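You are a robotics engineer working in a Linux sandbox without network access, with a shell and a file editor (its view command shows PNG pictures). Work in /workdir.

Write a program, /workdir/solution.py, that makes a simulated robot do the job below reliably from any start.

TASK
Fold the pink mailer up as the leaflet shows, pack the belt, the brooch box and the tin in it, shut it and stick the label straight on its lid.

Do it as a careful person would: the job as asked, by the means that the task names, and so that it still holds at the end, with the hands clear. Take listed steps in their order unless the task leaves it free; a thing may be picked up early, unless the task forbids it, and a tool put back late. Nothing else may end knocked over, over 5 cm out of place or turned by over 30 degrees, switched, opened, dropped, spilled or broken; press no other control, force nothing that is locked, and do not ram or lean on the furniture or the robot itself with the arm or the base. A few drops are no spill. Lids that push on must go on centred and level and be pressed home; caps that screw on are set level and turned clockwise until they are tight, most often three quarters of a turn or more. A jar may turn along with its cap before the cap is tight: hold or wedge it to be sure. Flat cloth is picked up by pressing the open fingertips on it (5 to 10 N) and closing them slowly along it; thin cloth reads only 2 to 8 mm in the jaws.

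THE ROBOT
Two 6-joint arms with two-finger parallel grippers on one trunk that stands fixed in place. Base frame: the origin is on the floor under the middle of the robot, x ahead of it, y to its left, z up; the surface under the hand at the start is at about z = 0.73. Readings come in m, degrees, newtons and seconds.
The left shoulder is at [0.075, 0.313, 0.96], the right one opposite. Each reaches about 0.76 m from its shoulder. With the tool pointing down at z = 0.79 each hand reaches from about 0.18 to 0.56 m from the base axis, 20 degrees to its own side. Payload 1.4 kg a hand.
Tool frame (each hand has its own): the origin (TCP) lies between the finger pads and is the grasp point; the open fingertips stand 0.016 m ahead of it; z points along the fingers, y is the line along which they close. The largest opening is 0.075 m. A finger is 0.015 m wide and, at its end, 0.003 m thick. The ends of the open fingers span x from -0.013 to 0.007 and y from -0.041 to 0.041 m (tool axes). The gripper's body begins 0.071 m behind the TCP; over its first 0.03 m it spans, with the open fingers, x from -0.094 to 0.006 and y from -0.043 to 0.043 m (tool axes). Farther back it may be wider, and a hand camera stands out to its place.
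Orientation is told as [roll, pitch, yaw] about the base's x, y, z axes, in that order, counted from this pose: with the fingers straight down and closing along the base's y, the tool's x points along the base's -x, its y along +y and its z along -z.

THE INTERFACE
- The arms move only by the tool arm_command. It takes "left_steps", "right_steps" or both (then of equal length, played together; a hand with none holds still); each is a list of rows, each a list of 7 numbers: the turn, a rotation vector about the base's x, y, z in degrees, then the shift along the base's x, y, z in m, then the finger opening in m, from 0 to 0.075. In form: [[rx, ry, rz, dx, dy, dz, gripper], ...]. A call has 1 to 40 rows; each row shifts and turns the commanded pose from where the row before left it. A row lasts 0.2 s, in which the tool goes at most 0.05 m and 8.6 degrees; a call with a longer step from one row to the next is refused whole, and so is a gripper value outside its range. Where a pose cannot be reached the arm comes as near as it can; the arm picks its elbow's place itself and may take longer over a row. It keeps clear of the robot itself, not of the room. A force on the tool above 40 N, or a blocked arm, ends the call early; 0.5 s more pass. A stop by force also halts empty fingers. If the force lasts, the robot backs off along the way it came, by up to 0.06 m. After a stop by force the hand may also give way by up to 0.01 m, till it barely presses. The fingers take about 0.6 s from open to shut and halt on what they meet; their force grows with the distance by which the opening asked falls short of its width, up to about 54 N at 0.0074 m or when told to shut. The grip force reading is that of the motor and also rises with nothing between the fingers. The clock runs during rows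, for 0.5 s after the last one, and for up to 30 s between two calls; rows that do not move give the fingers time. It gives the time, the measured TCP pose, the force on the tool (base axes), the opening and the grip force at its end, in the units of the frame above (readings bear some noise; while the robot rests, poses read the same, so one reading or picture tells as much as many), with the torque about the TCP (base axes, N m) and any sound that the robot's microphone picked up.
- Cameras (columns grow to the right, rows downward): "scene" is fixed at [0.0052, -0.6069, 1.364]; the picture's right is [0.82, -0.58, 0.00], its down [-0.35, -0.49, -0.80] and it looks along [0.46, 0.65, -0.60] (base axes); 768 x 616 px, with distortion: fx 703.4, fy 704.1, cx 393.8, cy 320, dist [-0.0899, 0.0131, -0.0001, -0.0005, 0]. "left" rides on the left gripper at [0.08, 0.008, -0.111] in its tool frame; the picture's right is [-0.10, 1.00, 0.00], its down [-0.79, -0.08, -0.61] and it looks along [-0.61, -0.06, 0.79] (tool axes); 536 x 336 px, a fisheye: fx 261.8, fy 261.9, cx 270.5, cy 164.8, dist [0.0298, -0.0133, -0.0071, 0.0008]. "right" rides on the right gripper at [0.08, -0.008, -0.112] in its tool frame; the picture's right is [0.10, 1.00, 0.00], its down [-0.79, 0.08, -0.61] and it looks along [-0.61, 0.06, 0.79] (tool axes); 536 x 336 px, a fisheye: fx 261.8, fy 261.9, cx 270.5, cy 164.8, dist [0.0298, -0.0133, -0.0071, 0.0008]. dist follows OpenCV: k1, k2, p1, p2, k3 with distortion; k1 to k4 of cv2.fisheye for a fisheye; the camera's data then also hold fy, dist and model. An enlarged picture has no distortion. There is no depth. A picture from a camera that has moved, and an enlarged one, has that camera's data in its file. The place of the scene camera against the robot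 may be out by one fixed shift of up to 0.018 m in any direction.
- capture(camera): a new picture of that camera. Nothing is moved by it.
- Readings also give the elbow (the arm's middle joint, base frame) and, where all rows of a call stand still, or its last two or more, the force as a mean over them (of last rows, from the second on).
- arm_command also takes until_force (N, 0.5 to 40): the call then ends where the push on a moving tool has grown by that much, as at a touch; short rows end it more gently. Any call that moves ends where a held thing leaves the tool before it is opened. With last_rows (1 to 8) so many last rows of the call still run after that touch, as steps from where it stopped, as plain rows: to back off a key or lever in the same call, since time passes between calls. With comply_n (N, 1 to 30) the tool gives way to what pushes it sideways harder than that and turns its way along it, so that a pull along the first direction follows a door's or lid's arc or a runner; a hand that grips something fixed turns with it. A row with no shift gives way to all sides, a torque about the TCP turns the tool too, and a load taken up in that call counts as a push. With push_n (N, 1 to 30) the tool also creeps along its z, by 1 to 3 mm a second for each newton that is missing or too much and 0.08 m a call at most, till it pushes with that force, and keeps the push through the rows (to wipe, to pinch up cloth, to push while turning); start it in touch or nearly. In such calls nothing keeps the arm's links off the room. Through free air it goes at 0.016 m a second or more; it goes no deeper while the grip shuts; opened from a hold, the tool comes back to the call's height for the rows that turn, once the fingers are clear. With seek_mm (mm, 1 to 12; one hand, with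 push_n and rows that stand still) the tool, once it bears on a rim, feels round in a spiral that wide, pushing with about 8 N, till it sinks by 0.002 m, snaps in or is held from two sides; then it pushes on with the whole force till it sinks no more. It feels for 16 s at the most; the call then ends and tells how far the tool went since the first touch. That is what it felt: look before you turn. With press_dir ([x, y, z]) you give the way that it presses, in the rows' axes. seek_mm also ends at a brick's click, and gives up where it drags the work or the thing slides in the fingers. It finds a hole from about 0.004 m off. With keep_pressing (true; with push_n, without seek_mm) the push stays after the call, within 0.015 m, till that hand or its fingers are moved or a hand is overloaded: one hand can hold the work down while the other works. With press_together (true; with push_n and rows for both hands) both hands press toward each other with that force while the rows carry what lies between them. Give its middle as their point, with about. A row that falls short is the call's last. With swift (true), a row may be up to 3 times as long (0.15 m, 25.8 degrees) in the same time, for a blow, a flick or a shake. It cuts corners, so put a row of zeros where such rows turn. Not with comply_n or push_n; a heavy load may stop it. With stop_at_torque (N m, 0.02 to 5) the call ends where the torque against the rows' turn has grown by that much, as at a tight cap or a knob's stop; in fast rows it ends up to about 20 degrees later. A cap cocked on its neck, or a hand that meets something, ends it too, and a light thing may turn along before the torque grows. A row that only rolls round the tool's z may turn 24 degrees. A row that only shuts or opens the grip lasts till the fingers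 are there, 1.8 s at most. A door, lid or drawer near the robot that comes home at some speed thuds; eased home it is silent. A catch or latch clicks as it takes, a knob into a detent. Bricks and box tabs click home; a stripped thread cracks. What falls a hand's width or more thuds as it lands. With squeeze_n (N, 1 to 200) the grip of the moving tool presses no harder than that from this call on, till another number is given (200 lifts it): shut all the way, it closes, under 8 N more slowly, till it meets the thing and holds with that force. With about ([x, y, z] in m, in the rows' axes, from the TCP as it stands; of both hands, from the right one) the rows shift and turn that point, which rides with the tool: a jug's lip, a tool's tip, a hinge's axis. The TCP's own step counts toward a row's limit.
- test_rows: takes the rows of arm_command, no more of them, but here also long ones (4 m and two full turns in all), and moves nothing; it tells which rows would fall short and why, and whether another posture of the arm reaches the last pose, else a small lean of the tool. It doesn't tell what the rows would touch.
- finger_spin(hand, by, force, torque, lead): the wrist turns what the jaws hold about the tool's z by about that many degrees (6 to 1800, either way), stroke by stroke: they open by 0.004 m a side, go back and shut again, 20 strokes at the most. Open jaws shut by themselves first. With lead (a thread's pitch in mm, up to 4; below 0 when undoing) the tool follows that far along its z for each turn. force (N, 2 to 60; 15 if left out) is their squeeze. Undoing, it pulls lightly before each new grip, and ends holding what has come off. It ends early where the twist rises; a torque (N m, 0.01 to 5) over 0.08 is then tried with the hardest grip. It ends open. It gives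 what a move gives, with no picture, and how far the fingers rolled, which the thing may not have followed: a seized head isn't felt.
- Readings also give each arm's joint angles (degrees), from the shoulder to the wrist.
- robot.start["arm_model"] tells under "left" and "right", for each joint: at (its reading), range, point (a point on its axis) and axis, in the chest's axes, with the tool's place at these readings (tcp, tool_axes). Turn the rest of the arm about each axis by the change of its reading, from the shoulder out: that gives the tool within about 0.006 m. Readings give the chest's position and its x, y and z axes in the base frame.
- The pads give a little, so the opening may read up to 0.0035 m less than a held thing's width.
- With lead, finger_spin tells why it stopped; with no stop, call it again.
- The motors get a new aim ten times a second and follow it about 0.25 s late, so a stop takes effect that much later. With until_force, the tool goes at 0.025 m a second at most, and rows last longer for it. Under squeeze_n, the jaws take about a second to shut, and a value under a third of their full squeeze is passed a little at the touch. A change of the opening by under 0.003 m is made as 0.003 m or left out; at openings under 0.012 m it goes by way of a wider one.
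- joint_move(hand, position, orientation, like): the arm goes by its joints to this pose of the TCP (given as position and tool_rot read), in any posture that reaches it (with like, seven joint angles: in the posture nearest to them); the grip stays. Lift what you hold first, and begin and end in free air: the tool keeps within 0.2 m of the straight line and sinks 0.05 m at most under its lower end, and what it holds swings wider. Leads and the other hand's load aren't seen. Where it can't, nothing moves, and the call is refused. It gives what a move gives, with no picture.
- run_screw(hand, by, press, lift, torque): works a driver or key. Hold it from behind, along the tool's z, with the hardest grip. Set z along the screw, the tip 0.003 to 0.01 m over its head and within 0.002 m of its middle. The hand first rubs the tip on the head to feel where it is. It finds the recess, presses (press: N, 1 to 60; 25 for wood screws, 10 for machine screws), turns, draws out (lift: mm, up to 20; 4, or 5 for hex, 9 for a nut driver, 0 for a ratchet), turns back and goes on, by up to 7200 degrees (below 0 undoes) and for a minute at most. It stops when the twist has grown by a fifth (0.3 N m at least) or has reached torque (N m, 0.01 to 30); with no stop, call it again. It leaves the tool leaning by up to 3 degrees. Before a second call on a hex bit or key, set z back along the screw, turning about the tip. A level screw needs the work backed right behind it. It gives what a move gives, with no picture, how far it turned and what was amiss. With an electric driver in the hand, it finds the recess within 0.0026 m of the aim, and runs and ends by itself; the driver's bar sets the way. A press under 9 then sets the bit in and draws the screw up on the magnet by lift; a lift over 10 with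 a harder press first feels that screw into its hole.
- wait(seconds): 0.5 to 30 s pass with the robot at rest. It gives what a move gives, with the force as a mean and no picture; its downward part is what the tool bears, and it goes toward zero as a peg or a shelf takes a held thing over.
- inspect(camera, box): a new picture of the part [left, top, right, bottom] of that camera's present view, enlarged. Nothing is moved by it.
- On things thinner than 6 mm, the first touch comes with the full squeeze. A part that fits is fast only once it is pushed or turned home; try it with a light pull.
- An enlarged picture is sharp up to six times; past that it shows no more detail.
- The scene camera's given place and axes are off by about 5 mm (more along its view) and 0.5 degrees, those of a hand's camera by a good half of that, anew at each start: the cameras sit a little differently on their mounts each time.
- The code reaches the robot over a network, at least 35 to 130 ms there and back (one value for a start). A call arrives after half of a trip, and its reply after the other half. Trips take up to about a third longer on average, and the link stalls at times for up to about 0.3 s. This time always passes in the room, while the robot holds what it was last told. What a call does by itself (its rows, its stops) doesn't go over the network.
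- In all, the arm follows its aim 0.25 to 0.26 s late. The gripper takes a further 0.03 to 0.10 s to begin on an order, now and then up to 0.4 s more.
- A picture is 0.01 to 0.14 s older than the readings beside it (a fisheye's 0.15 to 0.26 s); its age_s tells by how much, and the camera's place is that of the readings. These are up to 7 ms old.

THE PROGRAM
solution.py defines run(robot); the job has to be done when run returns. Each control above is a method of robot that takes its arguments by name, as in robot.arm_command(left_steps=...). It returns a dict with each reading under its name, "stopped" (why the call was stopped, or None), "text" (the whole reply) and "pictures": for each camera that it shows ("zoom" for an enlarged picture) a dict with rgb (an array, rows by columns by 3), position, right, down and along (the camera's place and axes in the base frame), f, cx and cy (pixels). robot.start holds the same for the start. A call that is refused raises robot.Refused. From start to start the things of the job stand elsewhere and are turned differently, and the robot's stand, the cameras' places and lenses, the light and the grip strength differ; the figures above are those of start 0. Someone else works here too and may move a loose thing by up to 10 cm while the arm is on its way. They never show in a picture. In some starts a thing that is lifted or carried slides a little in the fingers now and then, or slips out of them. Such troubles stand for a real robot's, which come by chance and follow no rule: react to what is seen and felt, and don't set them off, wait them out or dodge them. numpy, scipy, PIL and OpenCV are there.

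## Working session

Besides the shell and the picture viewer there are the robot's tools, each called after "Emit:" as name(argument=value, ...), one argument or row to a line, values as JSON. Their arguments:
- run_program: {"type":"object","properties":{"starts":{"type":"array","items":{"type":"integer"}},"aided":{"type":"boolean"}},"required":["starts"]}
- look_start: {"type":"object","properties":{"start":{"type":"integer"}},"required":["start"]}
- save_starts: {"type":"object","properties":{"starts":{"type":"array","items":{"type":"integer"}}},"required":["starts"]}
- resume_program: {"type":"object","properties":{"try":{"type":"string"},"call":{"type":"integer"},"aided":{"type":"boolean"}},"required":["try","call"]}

Start 0 reads:
time: 0.0
left_position: [0.3027, 0.552, 0.9459]
left_tool_rot: [0.9, 0.1, 0.1]
left_wrist_force: [0.2, 0.0, -0.2]
left_wrist_torque: [-0.02, 0.02, -0.01]
left_finger_gap: 0.0751
left_grasp_force: 0.0
left_joint angles: [-41.0, 24.1, 0.0, 83.1, 72.3, 90.7, -40.9]
left_elbow: [0.1559, 0.3839, 1.2011]
right_position: [0.3168, -0.1028, 0.9746]
right_tool_rot: [0.4, 0.2, 0.2]
right_wrist_force: [0.6, 0.2, 0.4]
right_wrist_torque: [0.04, -0.03, 0.01]
right_finger_gap: 0.0751
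right_grasp_force: 0.1
right_joint angles: [33.1, 19.3, 0.0, 83.1, 77.5, 89.6, 32.9]
right_elbow: [0.1501, -0.2409, 1.209]
chest position: [-0.0001, 0.0001, 0.9601]
chest axes: [[1.0, 0.0, 0.0], [0.0, 1.0, 0.0], [0.0, 0.0, 1.0]]
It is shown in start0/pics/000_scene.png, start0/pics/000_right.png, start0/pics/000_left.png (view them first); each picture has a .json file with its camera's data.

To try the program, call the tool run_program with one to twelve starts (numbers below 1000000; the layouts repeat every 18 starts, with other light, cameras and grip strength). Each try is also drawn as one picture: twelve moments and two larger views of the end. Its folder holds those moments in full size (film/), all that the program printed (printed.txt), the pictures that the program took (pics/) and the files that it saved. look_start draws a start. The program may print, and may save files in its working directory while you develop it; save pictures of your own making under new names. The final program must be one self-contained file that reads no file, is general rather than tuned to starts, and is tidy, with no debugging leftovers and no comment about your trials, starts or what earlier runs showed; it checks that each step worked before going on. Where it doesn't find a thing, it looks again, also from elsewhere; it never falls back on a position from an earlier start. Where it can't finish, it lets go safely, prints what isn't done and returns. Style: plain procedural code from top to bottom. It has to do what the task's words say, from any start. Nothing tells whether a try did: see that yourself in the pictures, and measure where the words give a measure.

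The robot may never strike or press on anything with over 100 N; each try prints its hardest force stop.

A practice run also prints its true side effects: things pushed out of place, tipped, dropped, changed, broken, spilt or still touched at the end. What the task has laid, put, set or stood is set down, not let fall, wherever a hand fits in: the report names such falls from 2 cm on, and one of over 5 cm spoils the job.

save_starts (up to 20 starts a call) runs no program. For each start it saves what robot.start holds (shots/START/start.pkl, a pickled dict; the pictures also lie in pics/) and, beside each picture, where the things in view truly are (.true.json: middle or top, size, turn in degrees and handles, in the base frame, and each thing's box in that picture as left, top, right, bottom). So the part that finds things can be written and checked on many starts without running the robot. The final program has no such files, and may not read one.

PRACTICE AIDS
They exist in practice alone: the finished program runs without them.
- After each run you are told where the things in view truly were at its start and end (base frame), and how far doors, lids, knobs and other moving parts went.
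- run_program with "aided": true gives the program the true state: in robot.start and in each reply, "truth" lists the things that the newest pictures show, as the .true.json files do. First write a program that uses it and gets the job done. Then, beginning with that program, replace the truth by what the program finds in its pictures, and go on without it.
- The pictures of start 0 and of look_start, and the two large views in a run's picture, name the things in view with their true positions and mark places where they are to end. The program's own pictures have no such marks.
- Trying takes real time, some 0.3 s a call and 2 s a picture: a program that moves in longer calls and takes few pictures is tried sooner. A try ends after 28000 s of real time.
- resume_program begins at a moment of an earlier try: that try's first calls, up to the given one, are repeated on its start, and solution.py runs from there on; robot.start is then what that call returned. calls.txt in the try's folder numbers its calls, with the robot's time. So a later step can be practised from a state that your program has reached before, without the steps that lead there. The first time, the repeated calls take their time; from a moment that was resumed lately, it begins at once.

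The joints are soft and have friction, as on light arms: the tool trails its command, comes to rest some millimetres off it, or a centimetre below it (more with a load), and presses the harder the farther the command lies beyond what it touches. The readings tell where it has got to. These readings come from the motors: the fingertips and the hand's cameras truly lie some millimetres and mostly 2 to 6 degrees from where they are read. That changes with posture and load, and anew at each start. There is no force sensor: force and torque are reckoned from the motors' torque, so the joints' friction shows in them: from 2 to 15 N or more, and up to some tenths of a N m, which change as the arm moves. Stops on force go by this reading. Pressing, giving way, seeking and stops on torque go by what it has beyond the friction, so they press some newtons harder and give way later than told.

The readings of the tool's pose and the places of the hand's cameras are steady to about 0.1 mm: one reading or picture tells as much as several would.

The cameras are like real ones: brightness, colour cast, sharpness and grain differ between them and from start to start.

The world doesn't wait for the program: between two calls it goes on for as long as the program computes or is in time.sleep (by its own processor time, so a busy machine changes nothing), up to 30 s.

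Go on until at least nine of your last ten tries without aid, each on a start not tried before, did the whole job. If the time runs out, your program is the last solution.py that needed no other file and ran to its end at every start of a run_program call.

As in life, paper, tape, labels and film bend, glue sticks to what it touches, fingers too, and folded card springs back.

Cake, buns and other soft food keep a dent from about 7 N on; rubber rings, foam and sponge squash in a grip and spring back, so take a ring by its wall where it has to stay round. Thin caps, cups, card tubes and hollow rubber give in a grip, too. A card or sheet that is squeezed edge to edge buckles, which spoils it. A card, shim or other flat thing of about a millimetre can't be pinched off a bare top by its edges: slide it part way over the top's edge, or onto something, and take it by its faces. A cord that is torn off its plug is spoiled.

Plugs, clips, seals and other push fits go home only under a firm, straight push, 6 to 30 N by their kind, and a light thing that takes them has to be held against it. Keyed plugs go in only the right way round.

```bash
cd /workdir; ls -laR . | head -50; cat start0/pics/*.json; nproc; free -g
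```

```text
.:
total 16
drwxr-xr-x  4 agent agent 4096 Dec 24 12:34 .
drwxr-xr-x 22 root  root  4096 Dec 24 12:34 ..
drwxr-xr-x  2 agent agent 4096 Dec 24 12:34 pics
drwxr-xr-x  3 agent agent 4096 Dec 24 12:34 start0

./pics:
total 8
drwxr-xr-x 2 agent agent 4096 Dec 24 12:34 .
drwxr-xr-x 4 agent agent 4096 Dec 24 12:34 ..

./start0:
total 12
drwxr-xr-x 3 agent agent 4096 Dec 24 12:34 .
drwxr-xr-x 4 agent agent 4096 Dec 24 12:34 ..
drwxr-xr-x 2 agent agent 4096 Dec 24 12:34 pics

./start0/pics:
total 1156
drwxr-xr-x 2 agent agent   4096 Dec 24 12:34 .
drwxr-xr-x 3 agent agent   4096 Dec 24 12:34 ..
-rw-r--r-- 1 agent agent    273 Jan  1  1970 000_left.json
-rw-r--r-- 1 agent agent 267799 Jan  1  1970 000_left.png
-rw-r--r-- 1 agent agent    272 Jan  1  1970 000_right.json
-rw-r--r-- 1 agent agent 251988 Jan  1  1970 000_right.png
-rw-r--r-- 1 agent agent    277 Jan  1  1970 000_scene.json
-rw-r--r-- 1 agent agent 637259 Jan  1  1970 000_scene.png
{"position": [0.2216, 0.5581, 1.0579], "right": [0.0951, 0.9954, 0.0143], "down": [0.7875, -0.084, 0.6106], "along": [0.609, -0.0469, -0.7918], "f": 261.8, "cx": 270.5, "cy": 164.8, "fy": 261.9, "dist": [0.0298, -0.0133, -0.0071, 0.0008], "model": "fisheye", "age_s": 0.21}{"position": [0.2379, -0.1115, 1.087], "right": [-0.1006, 0.9949, 0.0058], "down": [0.7887, 0.0763, 0.6101], "along": [0.6065, 0.066, -0.7923], "f": 261.8, "cx": 270.5, "cy": 164.8, "fy": 261.9, "dist": [0.0298, -0.0133, -0.0071, 0.0008], "model": "fisheye", "age_s": 0.2}{"position": [0.0052, -0.6069, 1.364], "right": [0.8152, -0.5792, 0.0], "down": [-0.3503, -0.493, -0.7964], "along": [0.4613, 0.6492, -0.6047], "f": 703.4, "cx": 393.8, "cy": 320.0, "fy": 704.1, "dist": [-0.0899, 0.0131, -0.0001, -0.0005, 0], "model": "radial", "age_s": 0.022}2
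               total        used        free      shared  buff/cache   available
Mem:               3           0           3           0           0           3
Swap:              0           0           0
```

View /workdir/start0/pics/000_scene.png

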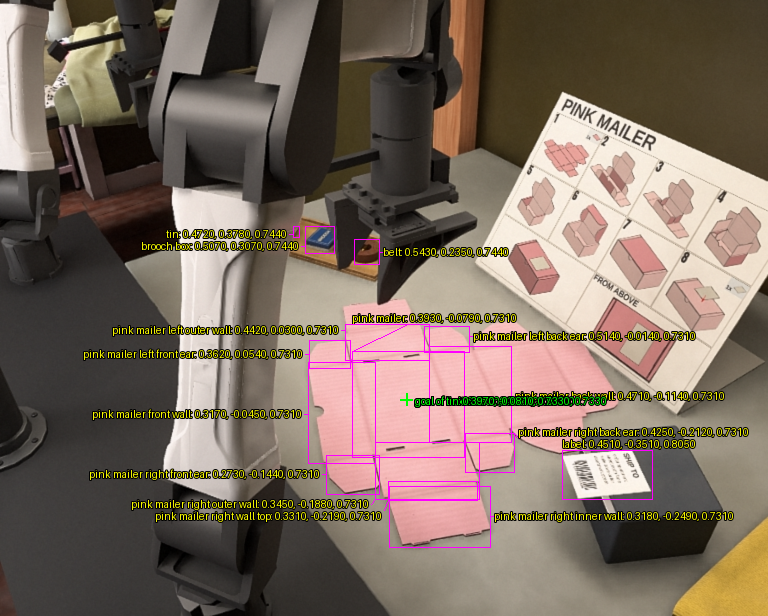

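View /workdir/start0/pics/000_right.png

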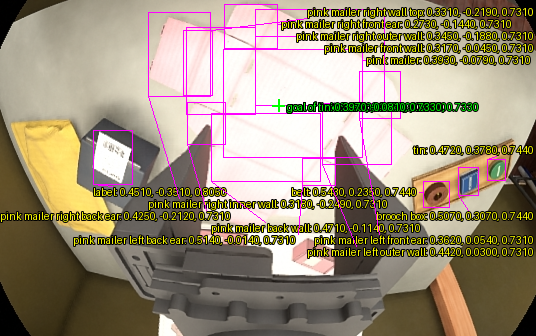

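View /workdir/start0/pics/000_left.png

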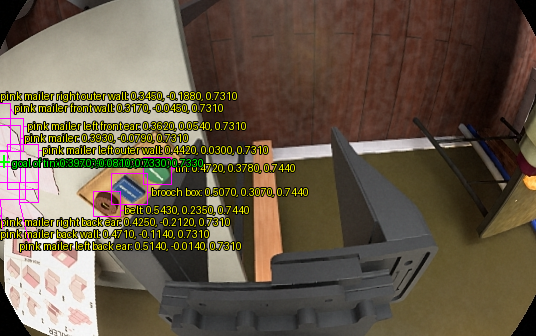

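Emit:
save_starts(
  starts=[0,1,2,3,4,5,6,7,8,9,10,11,12,13,14,15,16,17],
)

```text
shots/0: start.pkl, pics/000_scene.true.json, pics/000_right.true.json, pics/000_left.true.json
shots/1: start.pkl, pics/000_scene.true.json, pics/000_right.true.json, pics/000_left.true.json
shots/2: start.pkl, pics/000_scene.true.json, pics/000_right.true.json, pics/000_left.true.json
shots/3: start.pkl, pics/000_scene.true.json, pics/000_right.true.json, pics/000_left.true.json
shots/4: start.pkl, pics/000_scene.true.json, pics/000_right.true.json, pics/000_left.true.json
shots/5: start.pkl, pics/000_scene.true.json, pics/000_right.true.json, pics/000_left.true.json
shots/6: start.pkl, pics/000_scene.true.json, pics/000_right.true.json, pics/000_left.true.json
shots/7: start.pkl, pics/000_scene.true.json, pics/000_right.true.json, pics/000_left.true.json
shots/8: start.pkl, pics/000_scene.true.json, pics/000_right.true.json, pics/000_left.true.json
shots/9: start.pkl, pics/000_scene.true.json, pics/000_right.true.json, pics/000_left.true.json
shots/10: start.pkl, pics/000_scene.true.json, pics/000_right.true.json, pics/000_left.true.json
shots/11: start.pkl, pics/000_scene.true.json, pics/000_right.true.json, pics/000_left.true.json
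shots/12: start.pkl, pics/000_scene.true.json, pics/000_right.true.json, pics/000_left.true.json
shots/13: start.pkl, pics/000_scene.true.json, pics/000_right.true.json, pics/000_left.true.json
shots/14: start.pkl, pics/000_scene.true.json, pics/000_right.true.json, pics/000_left.true.json
shots/15: start.pkl, pics/000_scene.true.json, pics/000_right.true.json, pics/000_left.true.json
shots/16: start.pkl, pics/000_scene.true.json, pics/000_right.true.json, pics/000_left.true.json
shots/17: start.pkl, pics/000_scene.true.json, pics/000_right.true.json, pics/000_left.true.json
```

```bash
cd /workdir; ls -R shots | head -30; cat shots/0/pics/*scene*.true.json; python3 -c "
import pickle
d=pickle.load(open('shots/0/start.pkl','rb'))
for k,v in d.items():
    if k!='pictures': print(k,v)
print({k:(list(v.keys())) for k,v in d['pictures'].items()})
"; python3 -V; pip list 2>/dev/null
```

```text
shots:
0
1
10
11
12
13
14
15
16
17
2
3
4
5
6
7
8
9

shots/0:
pics
start.pkl

shots/0/pics:
000_left.json
000_left.png
000_left.true.json
000_right.json
000_right.png
{"time_s": 0.0, "things": [{"name": "pink mailer", "centre": [0.393, -0.079, 0.731], "size": [0.176, 0.108, 0.003], "yaw": -114.0, "tilt": 0, "foot_top_z": [0.73, 0.733], "box": [352, 351, 464, 457]}, {"name": "belt", "centre": [0.543, 0.235, 0.744], "size": [0.052, 0.052, 0.016], "yaw": 26.0, "tilt": 0, "foot_top_z": [0.736, 0.752], "box": [354, 239, 379, 264]}, {"name": "pink mailer inside", "top": [0.397, -0.081, 0.733], "size": [0.132, 0.081], "yaw": -114.0}, {"name": "brooch box", "centre": [0.507, 0.307, 0.744], "size": [0.05, 0.044, 0.016], "yaw": 30.0, "tilt": 0, "foot_top_z": [0.736, 0.752], "box": [305, 226, 334, 253]}, {"name": "tin", "centre": [0.472, 0.378, 0.744], "size": [0.046, 0.046, 0.016], "yaw": 26.0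, "tilt": 0, "foot_top_z": [0.736, 0.752], "box": [293, 226, 299, 237]}, {"name": "label", "centre": [0.451, -0.351, 0.805], "size": [0.056, 0.076, 0.0], "yaw": -120.0, "tilt": 0, "foot_top_z": [0.805, 0.806], "box": [562, 450, 652, 499]}, {"name": "pink mailer right front ear", "centre": [0.273, -0.144, 0.731], "handles": [[0.269, -0.163, 0.731]], "moves": "turns", "axis": [-0.91, 0.41, 0.0], "pivot": [0.281, -0.122, 0.731], "now": -0.0, "shut_open": [90.0, 0.0], "box": [326, 455, 379, 494]}, {"name": "pink mailer front wall", "centre": [0.317, -0.045, 0.731], "moves": "turns", "axis": [0.41, 0.91, 0.0], "pivot": [0.344, -0.057, 0.731], "now": 0.0, "shut_open": [90.0, 0.0], "box": [308, 362, 375, 463]}, {"name": "pink mailer right outer wall", "centre": [0.345, -0.188, 0.731], "moves": "turns", "axis": [-0.91, 0.41, 0.0], "pivot": [0.357, -0.16, 0.731], "now": -0.0, "shut_open": [90.0, 0.0], "box": [375, 442, 479, 499]}, {"name": "pink mailer right wall top", "centre": [0.331, -0.219, 0.731], "moves": "turns", "axis": [-0.91, 0.41, 0.0], "pivot": [0.333, -0.215, 0.731], "now": 0.0, "shut_open": [90.0, 0.0], "box": [388, 481, 477, 500]}, {"name": "pink mailer right inner wall", "centre": [0.318, -0.249, 0.731], "handles": [[0.308, -0.269, 0.731]], "moves": "turns", "axis": [-0.91, 0.41, 0.0], "pivot": [0.33, -0.222, 0.731], "now": 0.0, "shut_open": [90.0, 0.0], "box": [389, 486, 490, 547]}, {"name": "pink mailer right back ear", "centre": [0.425, -0.212, 0.731], "handles": [[0.414, -0.227, 0.731]], "moves": "turns", "axis": [-0.91, 0.41, 0.0], "pivot": [0.437, -0.191, 0.731], "now": 0.0, "shut_open": [90.0, 0.0], "box": [465, 433, 514, 472]}, {"name": "pink mailer back wall", "centre": [0.471, -0.114, 0.731], "moves": "turns", "axis": [-0.41, -0.91, 0.0], "pivot": [0.443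, -0.101, 0.731], "now": -0.0, "shut_open": [90.0, 0.0], "box": [429, 346, 511, 442]}, {"name": "pink mailer left front ear", "centre": [0.362, 0.054, 0.731], "handles": [[0.373, 0.069, 0.731]], "moves": "turns", "axis": [0.91, -0.41, 0.0], "pivot": [0.35, 0.033, 0.731], "now": -0.0, "shut_open": [90.0, 0.0], "box": [309, 340, 350, 368]}, {"name": "pink mailer left outer wall", "centre": [0.442, 0.03, 0.731], "moves": "turns", "axis": [0.91, -0.41, 0.0], "pivot": [0.43, 0.001, 0.731], "now": -0.0, "shut_open": [90.0, 0.0], "box": [345, 324, 429, 360]}, {"name": "pink mailer left back ear", "centre": [0.514, -0.014, 0.731], "handles": [[0.518, 0.004, 0.731]], "moves": "turns", "axis": [0.91, -0.41, 0.0], "pivot": [0.506, -0.036, 0.731], "now": 0.0, "shut_open": [90.0, 0.0], "box": [424, 326, 469, 352]}]}stopped None
text time: 0.0
left_position: [0.3027, 0.552, 0.9459]
left_tool_rot: [0.9, 0.1, 0.1]
left_wrist_force: [0.2, 0.0, -0.2]
left_wrist_torque: [-0.02, 0.02, -0.01]
left_finger_gap: 0.0751
left_grasp_force: 0.0
left_joint angles: [-41.0, 24.1, 0.0, 83.1, 72.3, 90.7, -40.9]
left_elbow: [0.1559, 0.3839, 1.2011]
right_position: [0.3168, -0.1028, 0.9746]
right_tool_rot: [0.4, 0.2, 0.2]
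right_wrist_force: [0.6, 0.2, 0.4]
right_wrist_torque: [0.04, -0.03, 0.01]
right_finger_gap: 0.0751
right_grasp_force: 0.1
right_joint angles: [33.1, 19.3, 0.0, 83.1, 77.5, 89.6, 32.9]
right_elbow: [0.1501, -0.2409, 1.209]
chest position: [-0.0001, 0.0001, 0.9601]
chest axes: [[1.0, 0.0, 0.0], [0.0, 1.0, 0.0], [0.0, 0.0, 1.0]]
time 0.0
left_position [0.3027, 0.552, 0.9459]
left_tool_rot [0.9, 0.1, 0.1]
left_wrist_force [0.2, 0.0, -0.2]
left_wrist_torque [-0.02, 0.02, -0.01]
left_finger_gap 0.0751
left_grasp_force 0.0
left_joint angles [-41.0, 24.1, 0.0, 83.1, 72.3, 90.7, -40.9]
left_elbow [0.1559, 0.3839, 1.2011]
right_position [0.3168, -0.1028, 0.9746]
right_tool_rot [0.4, 0.2, 0.2]
right_wrist_force [0.6, 0.2, 0.4]
right_wrist_torque [0.04, -0.03, 0.01]
right_finger_gap 0.0751
right_grasp_force 0.1
right_joint angles [33.1, 19.3, 0.0, 83.1, 77.5, 89.6, 32.9]
right_elbow [0.1501, -0.2409, 1.209]
chest position [-0.0001, 0.0001, 0.9601]
chest axes [[1.0, 0.0, 0.0], [0.0, 1.0, 0.0], [0.0, 0.0, 1.0]]
arm_model {'left': {'at': [-41.02, 24.09, 0.0, 83.08, 72.29, 90.7, -40.88], 'range': [[-148.0, 173.0], [-88.0, 118.0], [0.0, 0.0], [2.0, 175.0], [-88.0, 88.0], [2.0, 178.0], [-118.0, 118.0]], 'point': [[0.06, 0.3, -0.0409], [0.0751, 0.3131, 0.0], [0.0751, 0.3131, 0.0], [0.1564, 0.3838, 0.241], [0.3464, 0.5491, 0.226], [0.3767, 0.5755, 0.1524], [0.3469, 0.5501, 0.1167]], 'axis': [[0.0, 0.0, -1.0], [-0.6563, 0.7545, 0.0], [0.0, 0.0, 0.0], [-0.6563, 0.7545, 0.0], [-0.6563, 0.7545, 0.0], [0.7545, 0.6562, 0.0094], [0.0009, -0.0155, 0.9999]], 'slides': [False, False, False, False, False, False, False], 'tcp': [0.3027, 0.552, -0.0142], 'tool_axes': [[-1.0, -0.0024, 0.0009], [-0.0024, 0.9999, 0.0155], [-0.0009, 0.0155, -0.9999]]}, 'right': {'at': [33.06, 19.34, 0.0, 83.14, 77.49, 89.58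, 32.88], 'range': [[-148.0, 173.0], [-88.0, 118.0], [0.0, 0.0], [2.0, 175.0], [-88.0, 88.0], [2.0, 178.0], [-118.0, 118.0]], 'point': [[0.06, -0.3, -0.0409], [0.0767, -0.2891, 0.0], [0.0767, -0.2891, 0.0], [0.15, -0.2414, 0.2491], [0.3614, -0.1038, 0.2547], [0.3945, -0.0823, 0.1807], [0.3613, -0.1036, 0.1454]], 'axis': [[0.0, 0.0, 1.0], [-0.5455, 0.8381, 0.0], [0.0, 0.0, 0.0], [-0.5455, 0.8381, 0.0], [-0.5455, 0.8381, 0.0], [-0.8381, -0.5455, -0.0003], [-0.0037, 0.0063, -1.0]], 'slides': [False, False, False, False, False, False, False], 'tcp': [0.3168, -0.1029, 0.0146], 'tool_axes': [[-1.0, -0.0032, 0.0036], [-0.0032, 1.0, 0.0063], [-0.0037, 0.0063, -1.0]]}}
{'scene': ['position', 'right', 'down', 'along', 'f', 'cx', 'cy', 'fy', 'dist', 'model', 'age_s', 'rgb'], 'right': ['position', 'right', 'down', 'along', 'f', 'cx', 'cy', 'fy', 'dist', 'model', 'age_s', 'rgb'], 'left': ['position', 'right', 'down', 'along', 'f', 'cx', 'cy', 'fy', 'dist', 'model', 'age_s', 'rgb']}
Python 3.13.15
```

```bash
cd /workdir; mkdir -p tmp; python3 -c "
import cv2,numpy as np,pickle
print(cv2.__version__)
import scipy; print(scipy.__version__, np.__version__)
for g in range(3):
    ims=[]
    for s in range(g*6,g*6+6):
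        d=pickle.load(open(f'shots/{s}/start.pkl','rb'))
        im=d['pictures']['scene']['rgb'][:,:,::-1].copy()
        cv2.putText(im,str(s),(10,30),0,1,(0,255,255),2)
        ims.append(im)
    cv2.imwrite(f'tmp/m{g}.png',np.vstack([np.hstack(ims[:3]),np.hstack(ims[3:])]))
"
python3 - <<'E'
import json,glob,pickle
for s in range(18):
    T={}
    for f in glob.glob(f'/workdir/shots/{s}/pics/*.true.json'):
        for t in json.load(open(f))['things']: T[t['name']]=t
    d=pickle.load(open(f'/workdir/shots/{s}/start.pkl','rb'))
    print(s,'scene',d['pictures']['scene']['position'],'L',d['left_position'],'R',d['right_position'],d['chest position'])
    for n in ['pink mailer','belt','brooch box','tin','label']:
        if n in T: print('   ',n,T[n]['centre'],T[n]['size'],T[n]['yaw'])
    print('   ',[n for n in T if n not in ['pink mailer','belt','brooch box','tin','label'] and not n.startswith('pink mailer')])
E
```

```text
4.12.0
1.16.1 2.3.5
0 scene [ 0.0052 -0.6069  1.364 ] L [0.3027, 0.552, 0.9459] R [0.3168, -0.1028, 0.9746] [-0.0001, 0.0001, 0.9601]
    pink mailer [0.393, -0.079, 0.731] [0.176, 0.108, 0.003] -114.0
    belt [0.543, 0.235, 0.744] [0.052, 0.052, 0.016] 26.0
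    brooch box [0.507, 0.307, 0.744] [0.05, 0.044, 0.016] 30.0
    tin [0.472, 0.378, 0.744] [0.046, 0.046, 0.016] 26.0
    label [0.451, -0.351, 0.805] [0.056, 0.076, 0.0] -120.0
    []
1 scene [0.218  0.5956 1.6692] L [0.2979, 0.5576, 0.9471] R [0.2798, -0.4361, 0.9893] [-0.0, 0.0001, 0.96]
    pink mailer [0.47, -0.051, 0.731] [0.176, 0.108, 0.003] -54.0
    belt [0.566, 0.288, 0.744] [0.052, 0.052, 0.016] 66.0
    brooch box [0.492, 0.32, 0.744] [0.05, 0.044, 0.016] 70.0
    tin [0.419, 0.352, 0.744] [0.046, 0.046, 0.016] 66.0
    label [0.54, -0.382, 0.805] [0.056, 0.076, 0.0] -89.0
    ['order tray', 'label feeder']
2 scene [ 0.0432 -0.1384  1.8479] L [0.2609, 0.3616, 0.996] R [0.4049, -0.3713, 0.9377] [0.0, -0.0001, 0.96]
    pink mailer [0.272, 0.052, 0.731] [0.176, 0.108, 0.003] -105.0
    belt [0.188, 0.49, 0.744] [0.052, 0.052, 0.016] -145.0
    brooch box [0.234, 0.425, 0.744] [0.05, 0.044, 0.016] -141.0
    tin [0.28, 0.36, 0.744] [0.046, 0.046, 0.016] -145.0
    label [0.34, -0.265, 0.805] [0.056, 0.076, 0.0] -69.0
    ['label feeder', 'yellow t-shirt', 'order tray']
3 scene [0.003  1.002  1.6545] L [0.2993, 0.2615, 0.9994] R [0.2686, -0.0497, 0.9774] [-0.0001, 0.0001, 0.96]
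    pink mailer [0.342, -0.03, 0.731] [0.176, 0.108, 0.003] -108.0
    belt [0.349, 0.296, 0.744] [0.052, 0.052, 0.016] -5.0
    brooch box [0.355, 0.376, 0.744] [0.05, 0.044, 0.016] -1.0
    tin [0.362, 0.456, 0.744] [0.046, 0.046, 0.016] -5.0
    label [0.427, -0.259, 0.805] [0.056, 0.076, 0.0] -116.0
    ['order tray']
4 scene [0.0174 0.0833 2.1299] L [0.3254, 0.2231, 0.9892] R [0.2677, -0.0542, 0.9797] [-0.0001, 0.0001, 0.9597]
    pink mailer [0.344, -0.044, 0.731] [0.176, 0.108, 0.003] -98.0
    belt [0.441, 0.3, 0.744] [0.052, 0.052, 0.016] -43.0
    brooch box [0.495, 0.359, 0.744] [0.05, 0.044, 0.016] -39.0
    tin [0.55, 0.417, 0.744] [0.046, 0.046, 0.016] -43.0
    label [0.395, -0.343, 0.805] [0.056, 0.076, 0.0] -86.0
    []
5 scene [-0.2023  0.7261  1.858 ] L [0.3271, 0.529, 0.9458] R [0.3614, -0.1577, 0.9455] [0.0002, 0.0, 0.9601]
    pink mailer [0.41, -0.113, 0.731] [0.176, 0.108, 0.003] -86.0
    belt [0.373, 0.278, 0.744] [0.052, 0.052, 0.016] -96.0
    brooch box [0.452, 0.27, 0.744] [0.05, 0.044, 0.016] -92.0
    tin [0.532, 0.262, 0.744] [0.046, 0.046, 0.016] -96.0
    label [0.438, -0.447, 0.805] [0.056, 0.076, 0.0] -64.0
    []
6 scene [0.1428 0.5618 1.6174] L [0.2307, 0.4953, 0.9974] R [0.2597, -0.0866, 1.0176] [-0.0001, 0.0, 0.9599]
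    pink mailer [0.333, -0.042, 0.731] [0.176, 0.108, 0.003] -52.0
    belt [0.44, 0.28, 0.744] [0.052, 0.052, 0.016] -64.0
    brooch box [0.512, 0.315, 0.744] [0.05, 0.044, 0.016] -60.0
    tin [0.584, 0.35, 0.744] [0.046, 0.046, 0.016] -64.0
    label [0.377, -0.314, 0.805] [0.056, 0.076, 0.0] -119.0
    []
7 scene [-0.0264 -0.5966  1.4138] L [0.3317, 0.5242, 0.9473] R [0.3569, -0.1681, 0.9457] [-0.0001, 0.0001, 0.9601]
    pink mailer [0.461, -0.117, 0.731] [0.176, 0.108, 0.003] -95.0
    belt [0.618, 0.167, 0.744] [0.052, 0.052, 0.016] -1.0
    brooch box [0.619, 0.247, 0.744] [0.05, 0.044, 0.016] 3.0
    tin [0.62, 0.327, 0.744] [0.046, 0.046, 0.016] -1.0
    label [0.489, -0.442, 0.805] [0.056, 0.076, 0.0] -93.0
    []
8 scene [0.2155 0.5923 1.6925] L [0.2827, 0.5696, 0.9465] R [0.2879, -0.4253, 0.9922] [-0.0, 0.0001, 0.96]
    pink mailer [0.501, -0.044, 0.731] [0.176, 0.108, 0.003] -52.0
    belt [0.577, 0.314, 0.744] [0.052, 0.052, 0.016] 40.0
    brooch box [0.525, 0.375, 0.744] [0.05, 0.044, 0.016] 44.0
    tin [0.473, 0.436, 0.744] [0.046, 0.046, 0.016] 40.0
    label [0.479, -0.348, 0.805] [0.056, 0.076, 0.0] -80.0
    ['label feeder', 'order tray']
9 scene [0.0595 0.9171 1.7781] L [0.2769, 0.2818, 1.0178] R [0.383, -0.4375, 0.9411] [0.0001, -0.0, 0.96]
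    pink mailer [0.297, -0.024, 0.731] [0.176, 0.108, 0.003] -96.0
    belt [0.456, 0.426, 0.744] [0.052, 0.052, 0.016] 131.0
    brooch box [0.396, 0.373, 0.744] [0.05, 0.044, 0.016] 135.0
    tin [0.336, 0.32, 0.744] [0.046, 0.046, 0.016] 131.0
    label [0.39, -0.288, 0.805] [0.056, 0.076, 0.0] -75.0
    ['label feeder', 'yellow t-shirt', 'order tray']
10 scene [0.1713 0.145  1.7962] L [0.2688, 0.5822, 0.9457] R [0.266, -0.0489, 0.9461] [0.0001, 0.0001, 0.9601]
    pink mailer [0.33, -0.008, 0.731] [0.176, 0.108, 0.003] -109.0
    belt [0.605, 0.311, 0.744] [0.052, 0.052, 0.016] 79.0
    brooch box [0.526, 0.326, 0.744] [0.05, 0.044, 0.016] 83.0
    tin [0.448, 0.341, 0.744] [0.046, 0.046, 0.016] 79.0
    label [0.421, -0.247, 0.805] [0.056, 0.076, 0.0] -110.0
    []
11 scene [-0.3533  0.8792  2.1099] L [0.272, 0.45, 0.9904] R [0.2971, -0.1527, 1.0044] [-0.0001, 0.0001, 0.9598]
    pink mailer [0.459, -0.152, 0.731] [0.176, 0.108, 0.003] -127.0
    belt [0.475, 0.192, 0.744] [0.052, 0.052, 0.016] -64.0
    brooch box [0.547, 0.226, 0.744] [0.05, 0.044, 0.016] -60.0
    tin [0.619, 0.261, 0.744] [0.046, 0.046, 0.016] -64.0
    label [0.475, -0.451, 0.805] [0.056, 0.076, 0.0] -90.0
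    []
12 scene [-0.0449  1.1091  1.9527] L [0.3213, 0.0932, 0.9464] R [0.3263, -0.2219, 0.9979] [0.0, -0.0001, 0.9599]
    pink mailer [0.312, -0.157, 0.731] [0.176, 0.108, 0.003] -88.0
    belt [0.277, 0.217, 0.744] [0.052, 0.052, 0.016] -90.0
    brooch box [0.357, 0.217, 0.744] [0.05, 0.044, 0.016] -86.0
    tin [0.437, 0.218, 0.744] [0.046, 0.046, 0.016] -90.0
    label [0.313, -0.47, 0.805] [0.056, 0.076, 0.0] -100.0
    ['order tray']
13 scene [0.0634 0.1721 1.7694] L [0.2395, 0.4877, 1.007] R [0.3247, -0.0766, 0.945] [-0.0001, -0.0001, 0.9601]
    pink mailer [0.347, -0.066, 0.731] [0.176, 0.108, 0.003] -88.0
    belt [0.309, 0.276, 0.744] [0.052, 0.052, 0.016] -87.0
    brooch box [0.389, 0.281, 0.744] [0.05, 0.044, 0.016] -83.0
    tin [0.469, 0.285, 0.744] [0.046, 0.046, 0.016] -87.0
    label [0.414, -0.302, 0.805] [0.056, 0.076, 0.0] -121.0
    []
14 scene [0.1295 0.7628 1.811 ] L [0.3133, 0.1167, 0.9461] R [0.3049, -0.1374, 1.0165] [0.0, -0.0001, 0.96]
    pink mailer [0.433, -0.158, 0.731] [0.176, 0.108, 0.003] -78.0
    belt [0.397, 0.133, 0.744] [0.052, 0.052, 0.016] 3.0
    brooch box [0.393, 0.213, 0.744] [0.05, 0.044, 0.016] 7.0
    tin [0.389, 0.293, 0.744] [0.046, 0.046, 0.016] 3.0
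    label [0.428, -0.461, 0.805] [0.056, 0.076, 0.0] -113.0
    ['order tray']
15 scene [ 0.0322 -0.0036  1.4718] L [0.335, 0.5154, 0.9457] R [0.3797, -0.1969, 0.9449] [-0.0001, -0.0001, 0.9599]
    pink mailer [0.377, -0.116, 0.731] [0.176, 0.108, 0.003] -81.0
    belt [0.529, 0.12, 0.744] [0.052, 0.052, 0.016] -4.0
    brooch box [0.535, 0.2, 0.744] [0.05, 0.044, 0.016] 0.0
    tin [0.54, 0.279, 0.744] [0.046, 0.046, 0.016] -4.0
    label [0.462, -0.37, 0.805] [0.056, 0.076, 0.0] -107.0
    ['label feeder']
16 scene [0.3024 0.0451 1.8259] L [0.2452, 0.4842, 0.9961] R [0.2777, -0.442, 1.0158] [0.0001, 0.0001, 0.9599]
    pink mailer [0.414, -0.095, 0.731] [0.176, 0.108, 0.003] -99.0
    belt [0.361, 0.319, 0.744] [0.052, 0.052, 0.016] -96.0
    brooch box [0.44, 0.311, 0.744] [0.05, 0.044, 0.016] -92.0
    tin [0.52, 0.304, 0.744] [0.046, 0.046, 0.016] -96.0
    label [0.493, -0.339, 0.805] [0.056, 0.076, 0.0] -94.0
    ['order tray', 'label feeder']
17 scene [0.2869 0.7195 1.5958] L [0.2887, 0.5651, 0.9459] R [0.3614, -0.482, 0.944] [-0.0001, 0.0, 0.9599]
    pink mailer [0.442, -0.047, 0.731] [0.176, 0.108, 0.003] -81.0
    belt [0.737, 0.32, 0.744] [0.052, 0.052, 0.016] 81.0
    brooch box [0.658, 0.333, 0.744] [0.05, 0.044, 0.016] 85.0
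    tin [0.579, 0.346, 0.744] [0.046, 0.046, 0.016] 81.0
    label [0.542, -0.24, 0.805] [0.056, 0.076, 0.0] -121.0
    ['label feeder', 'yellow t-shirt']
```

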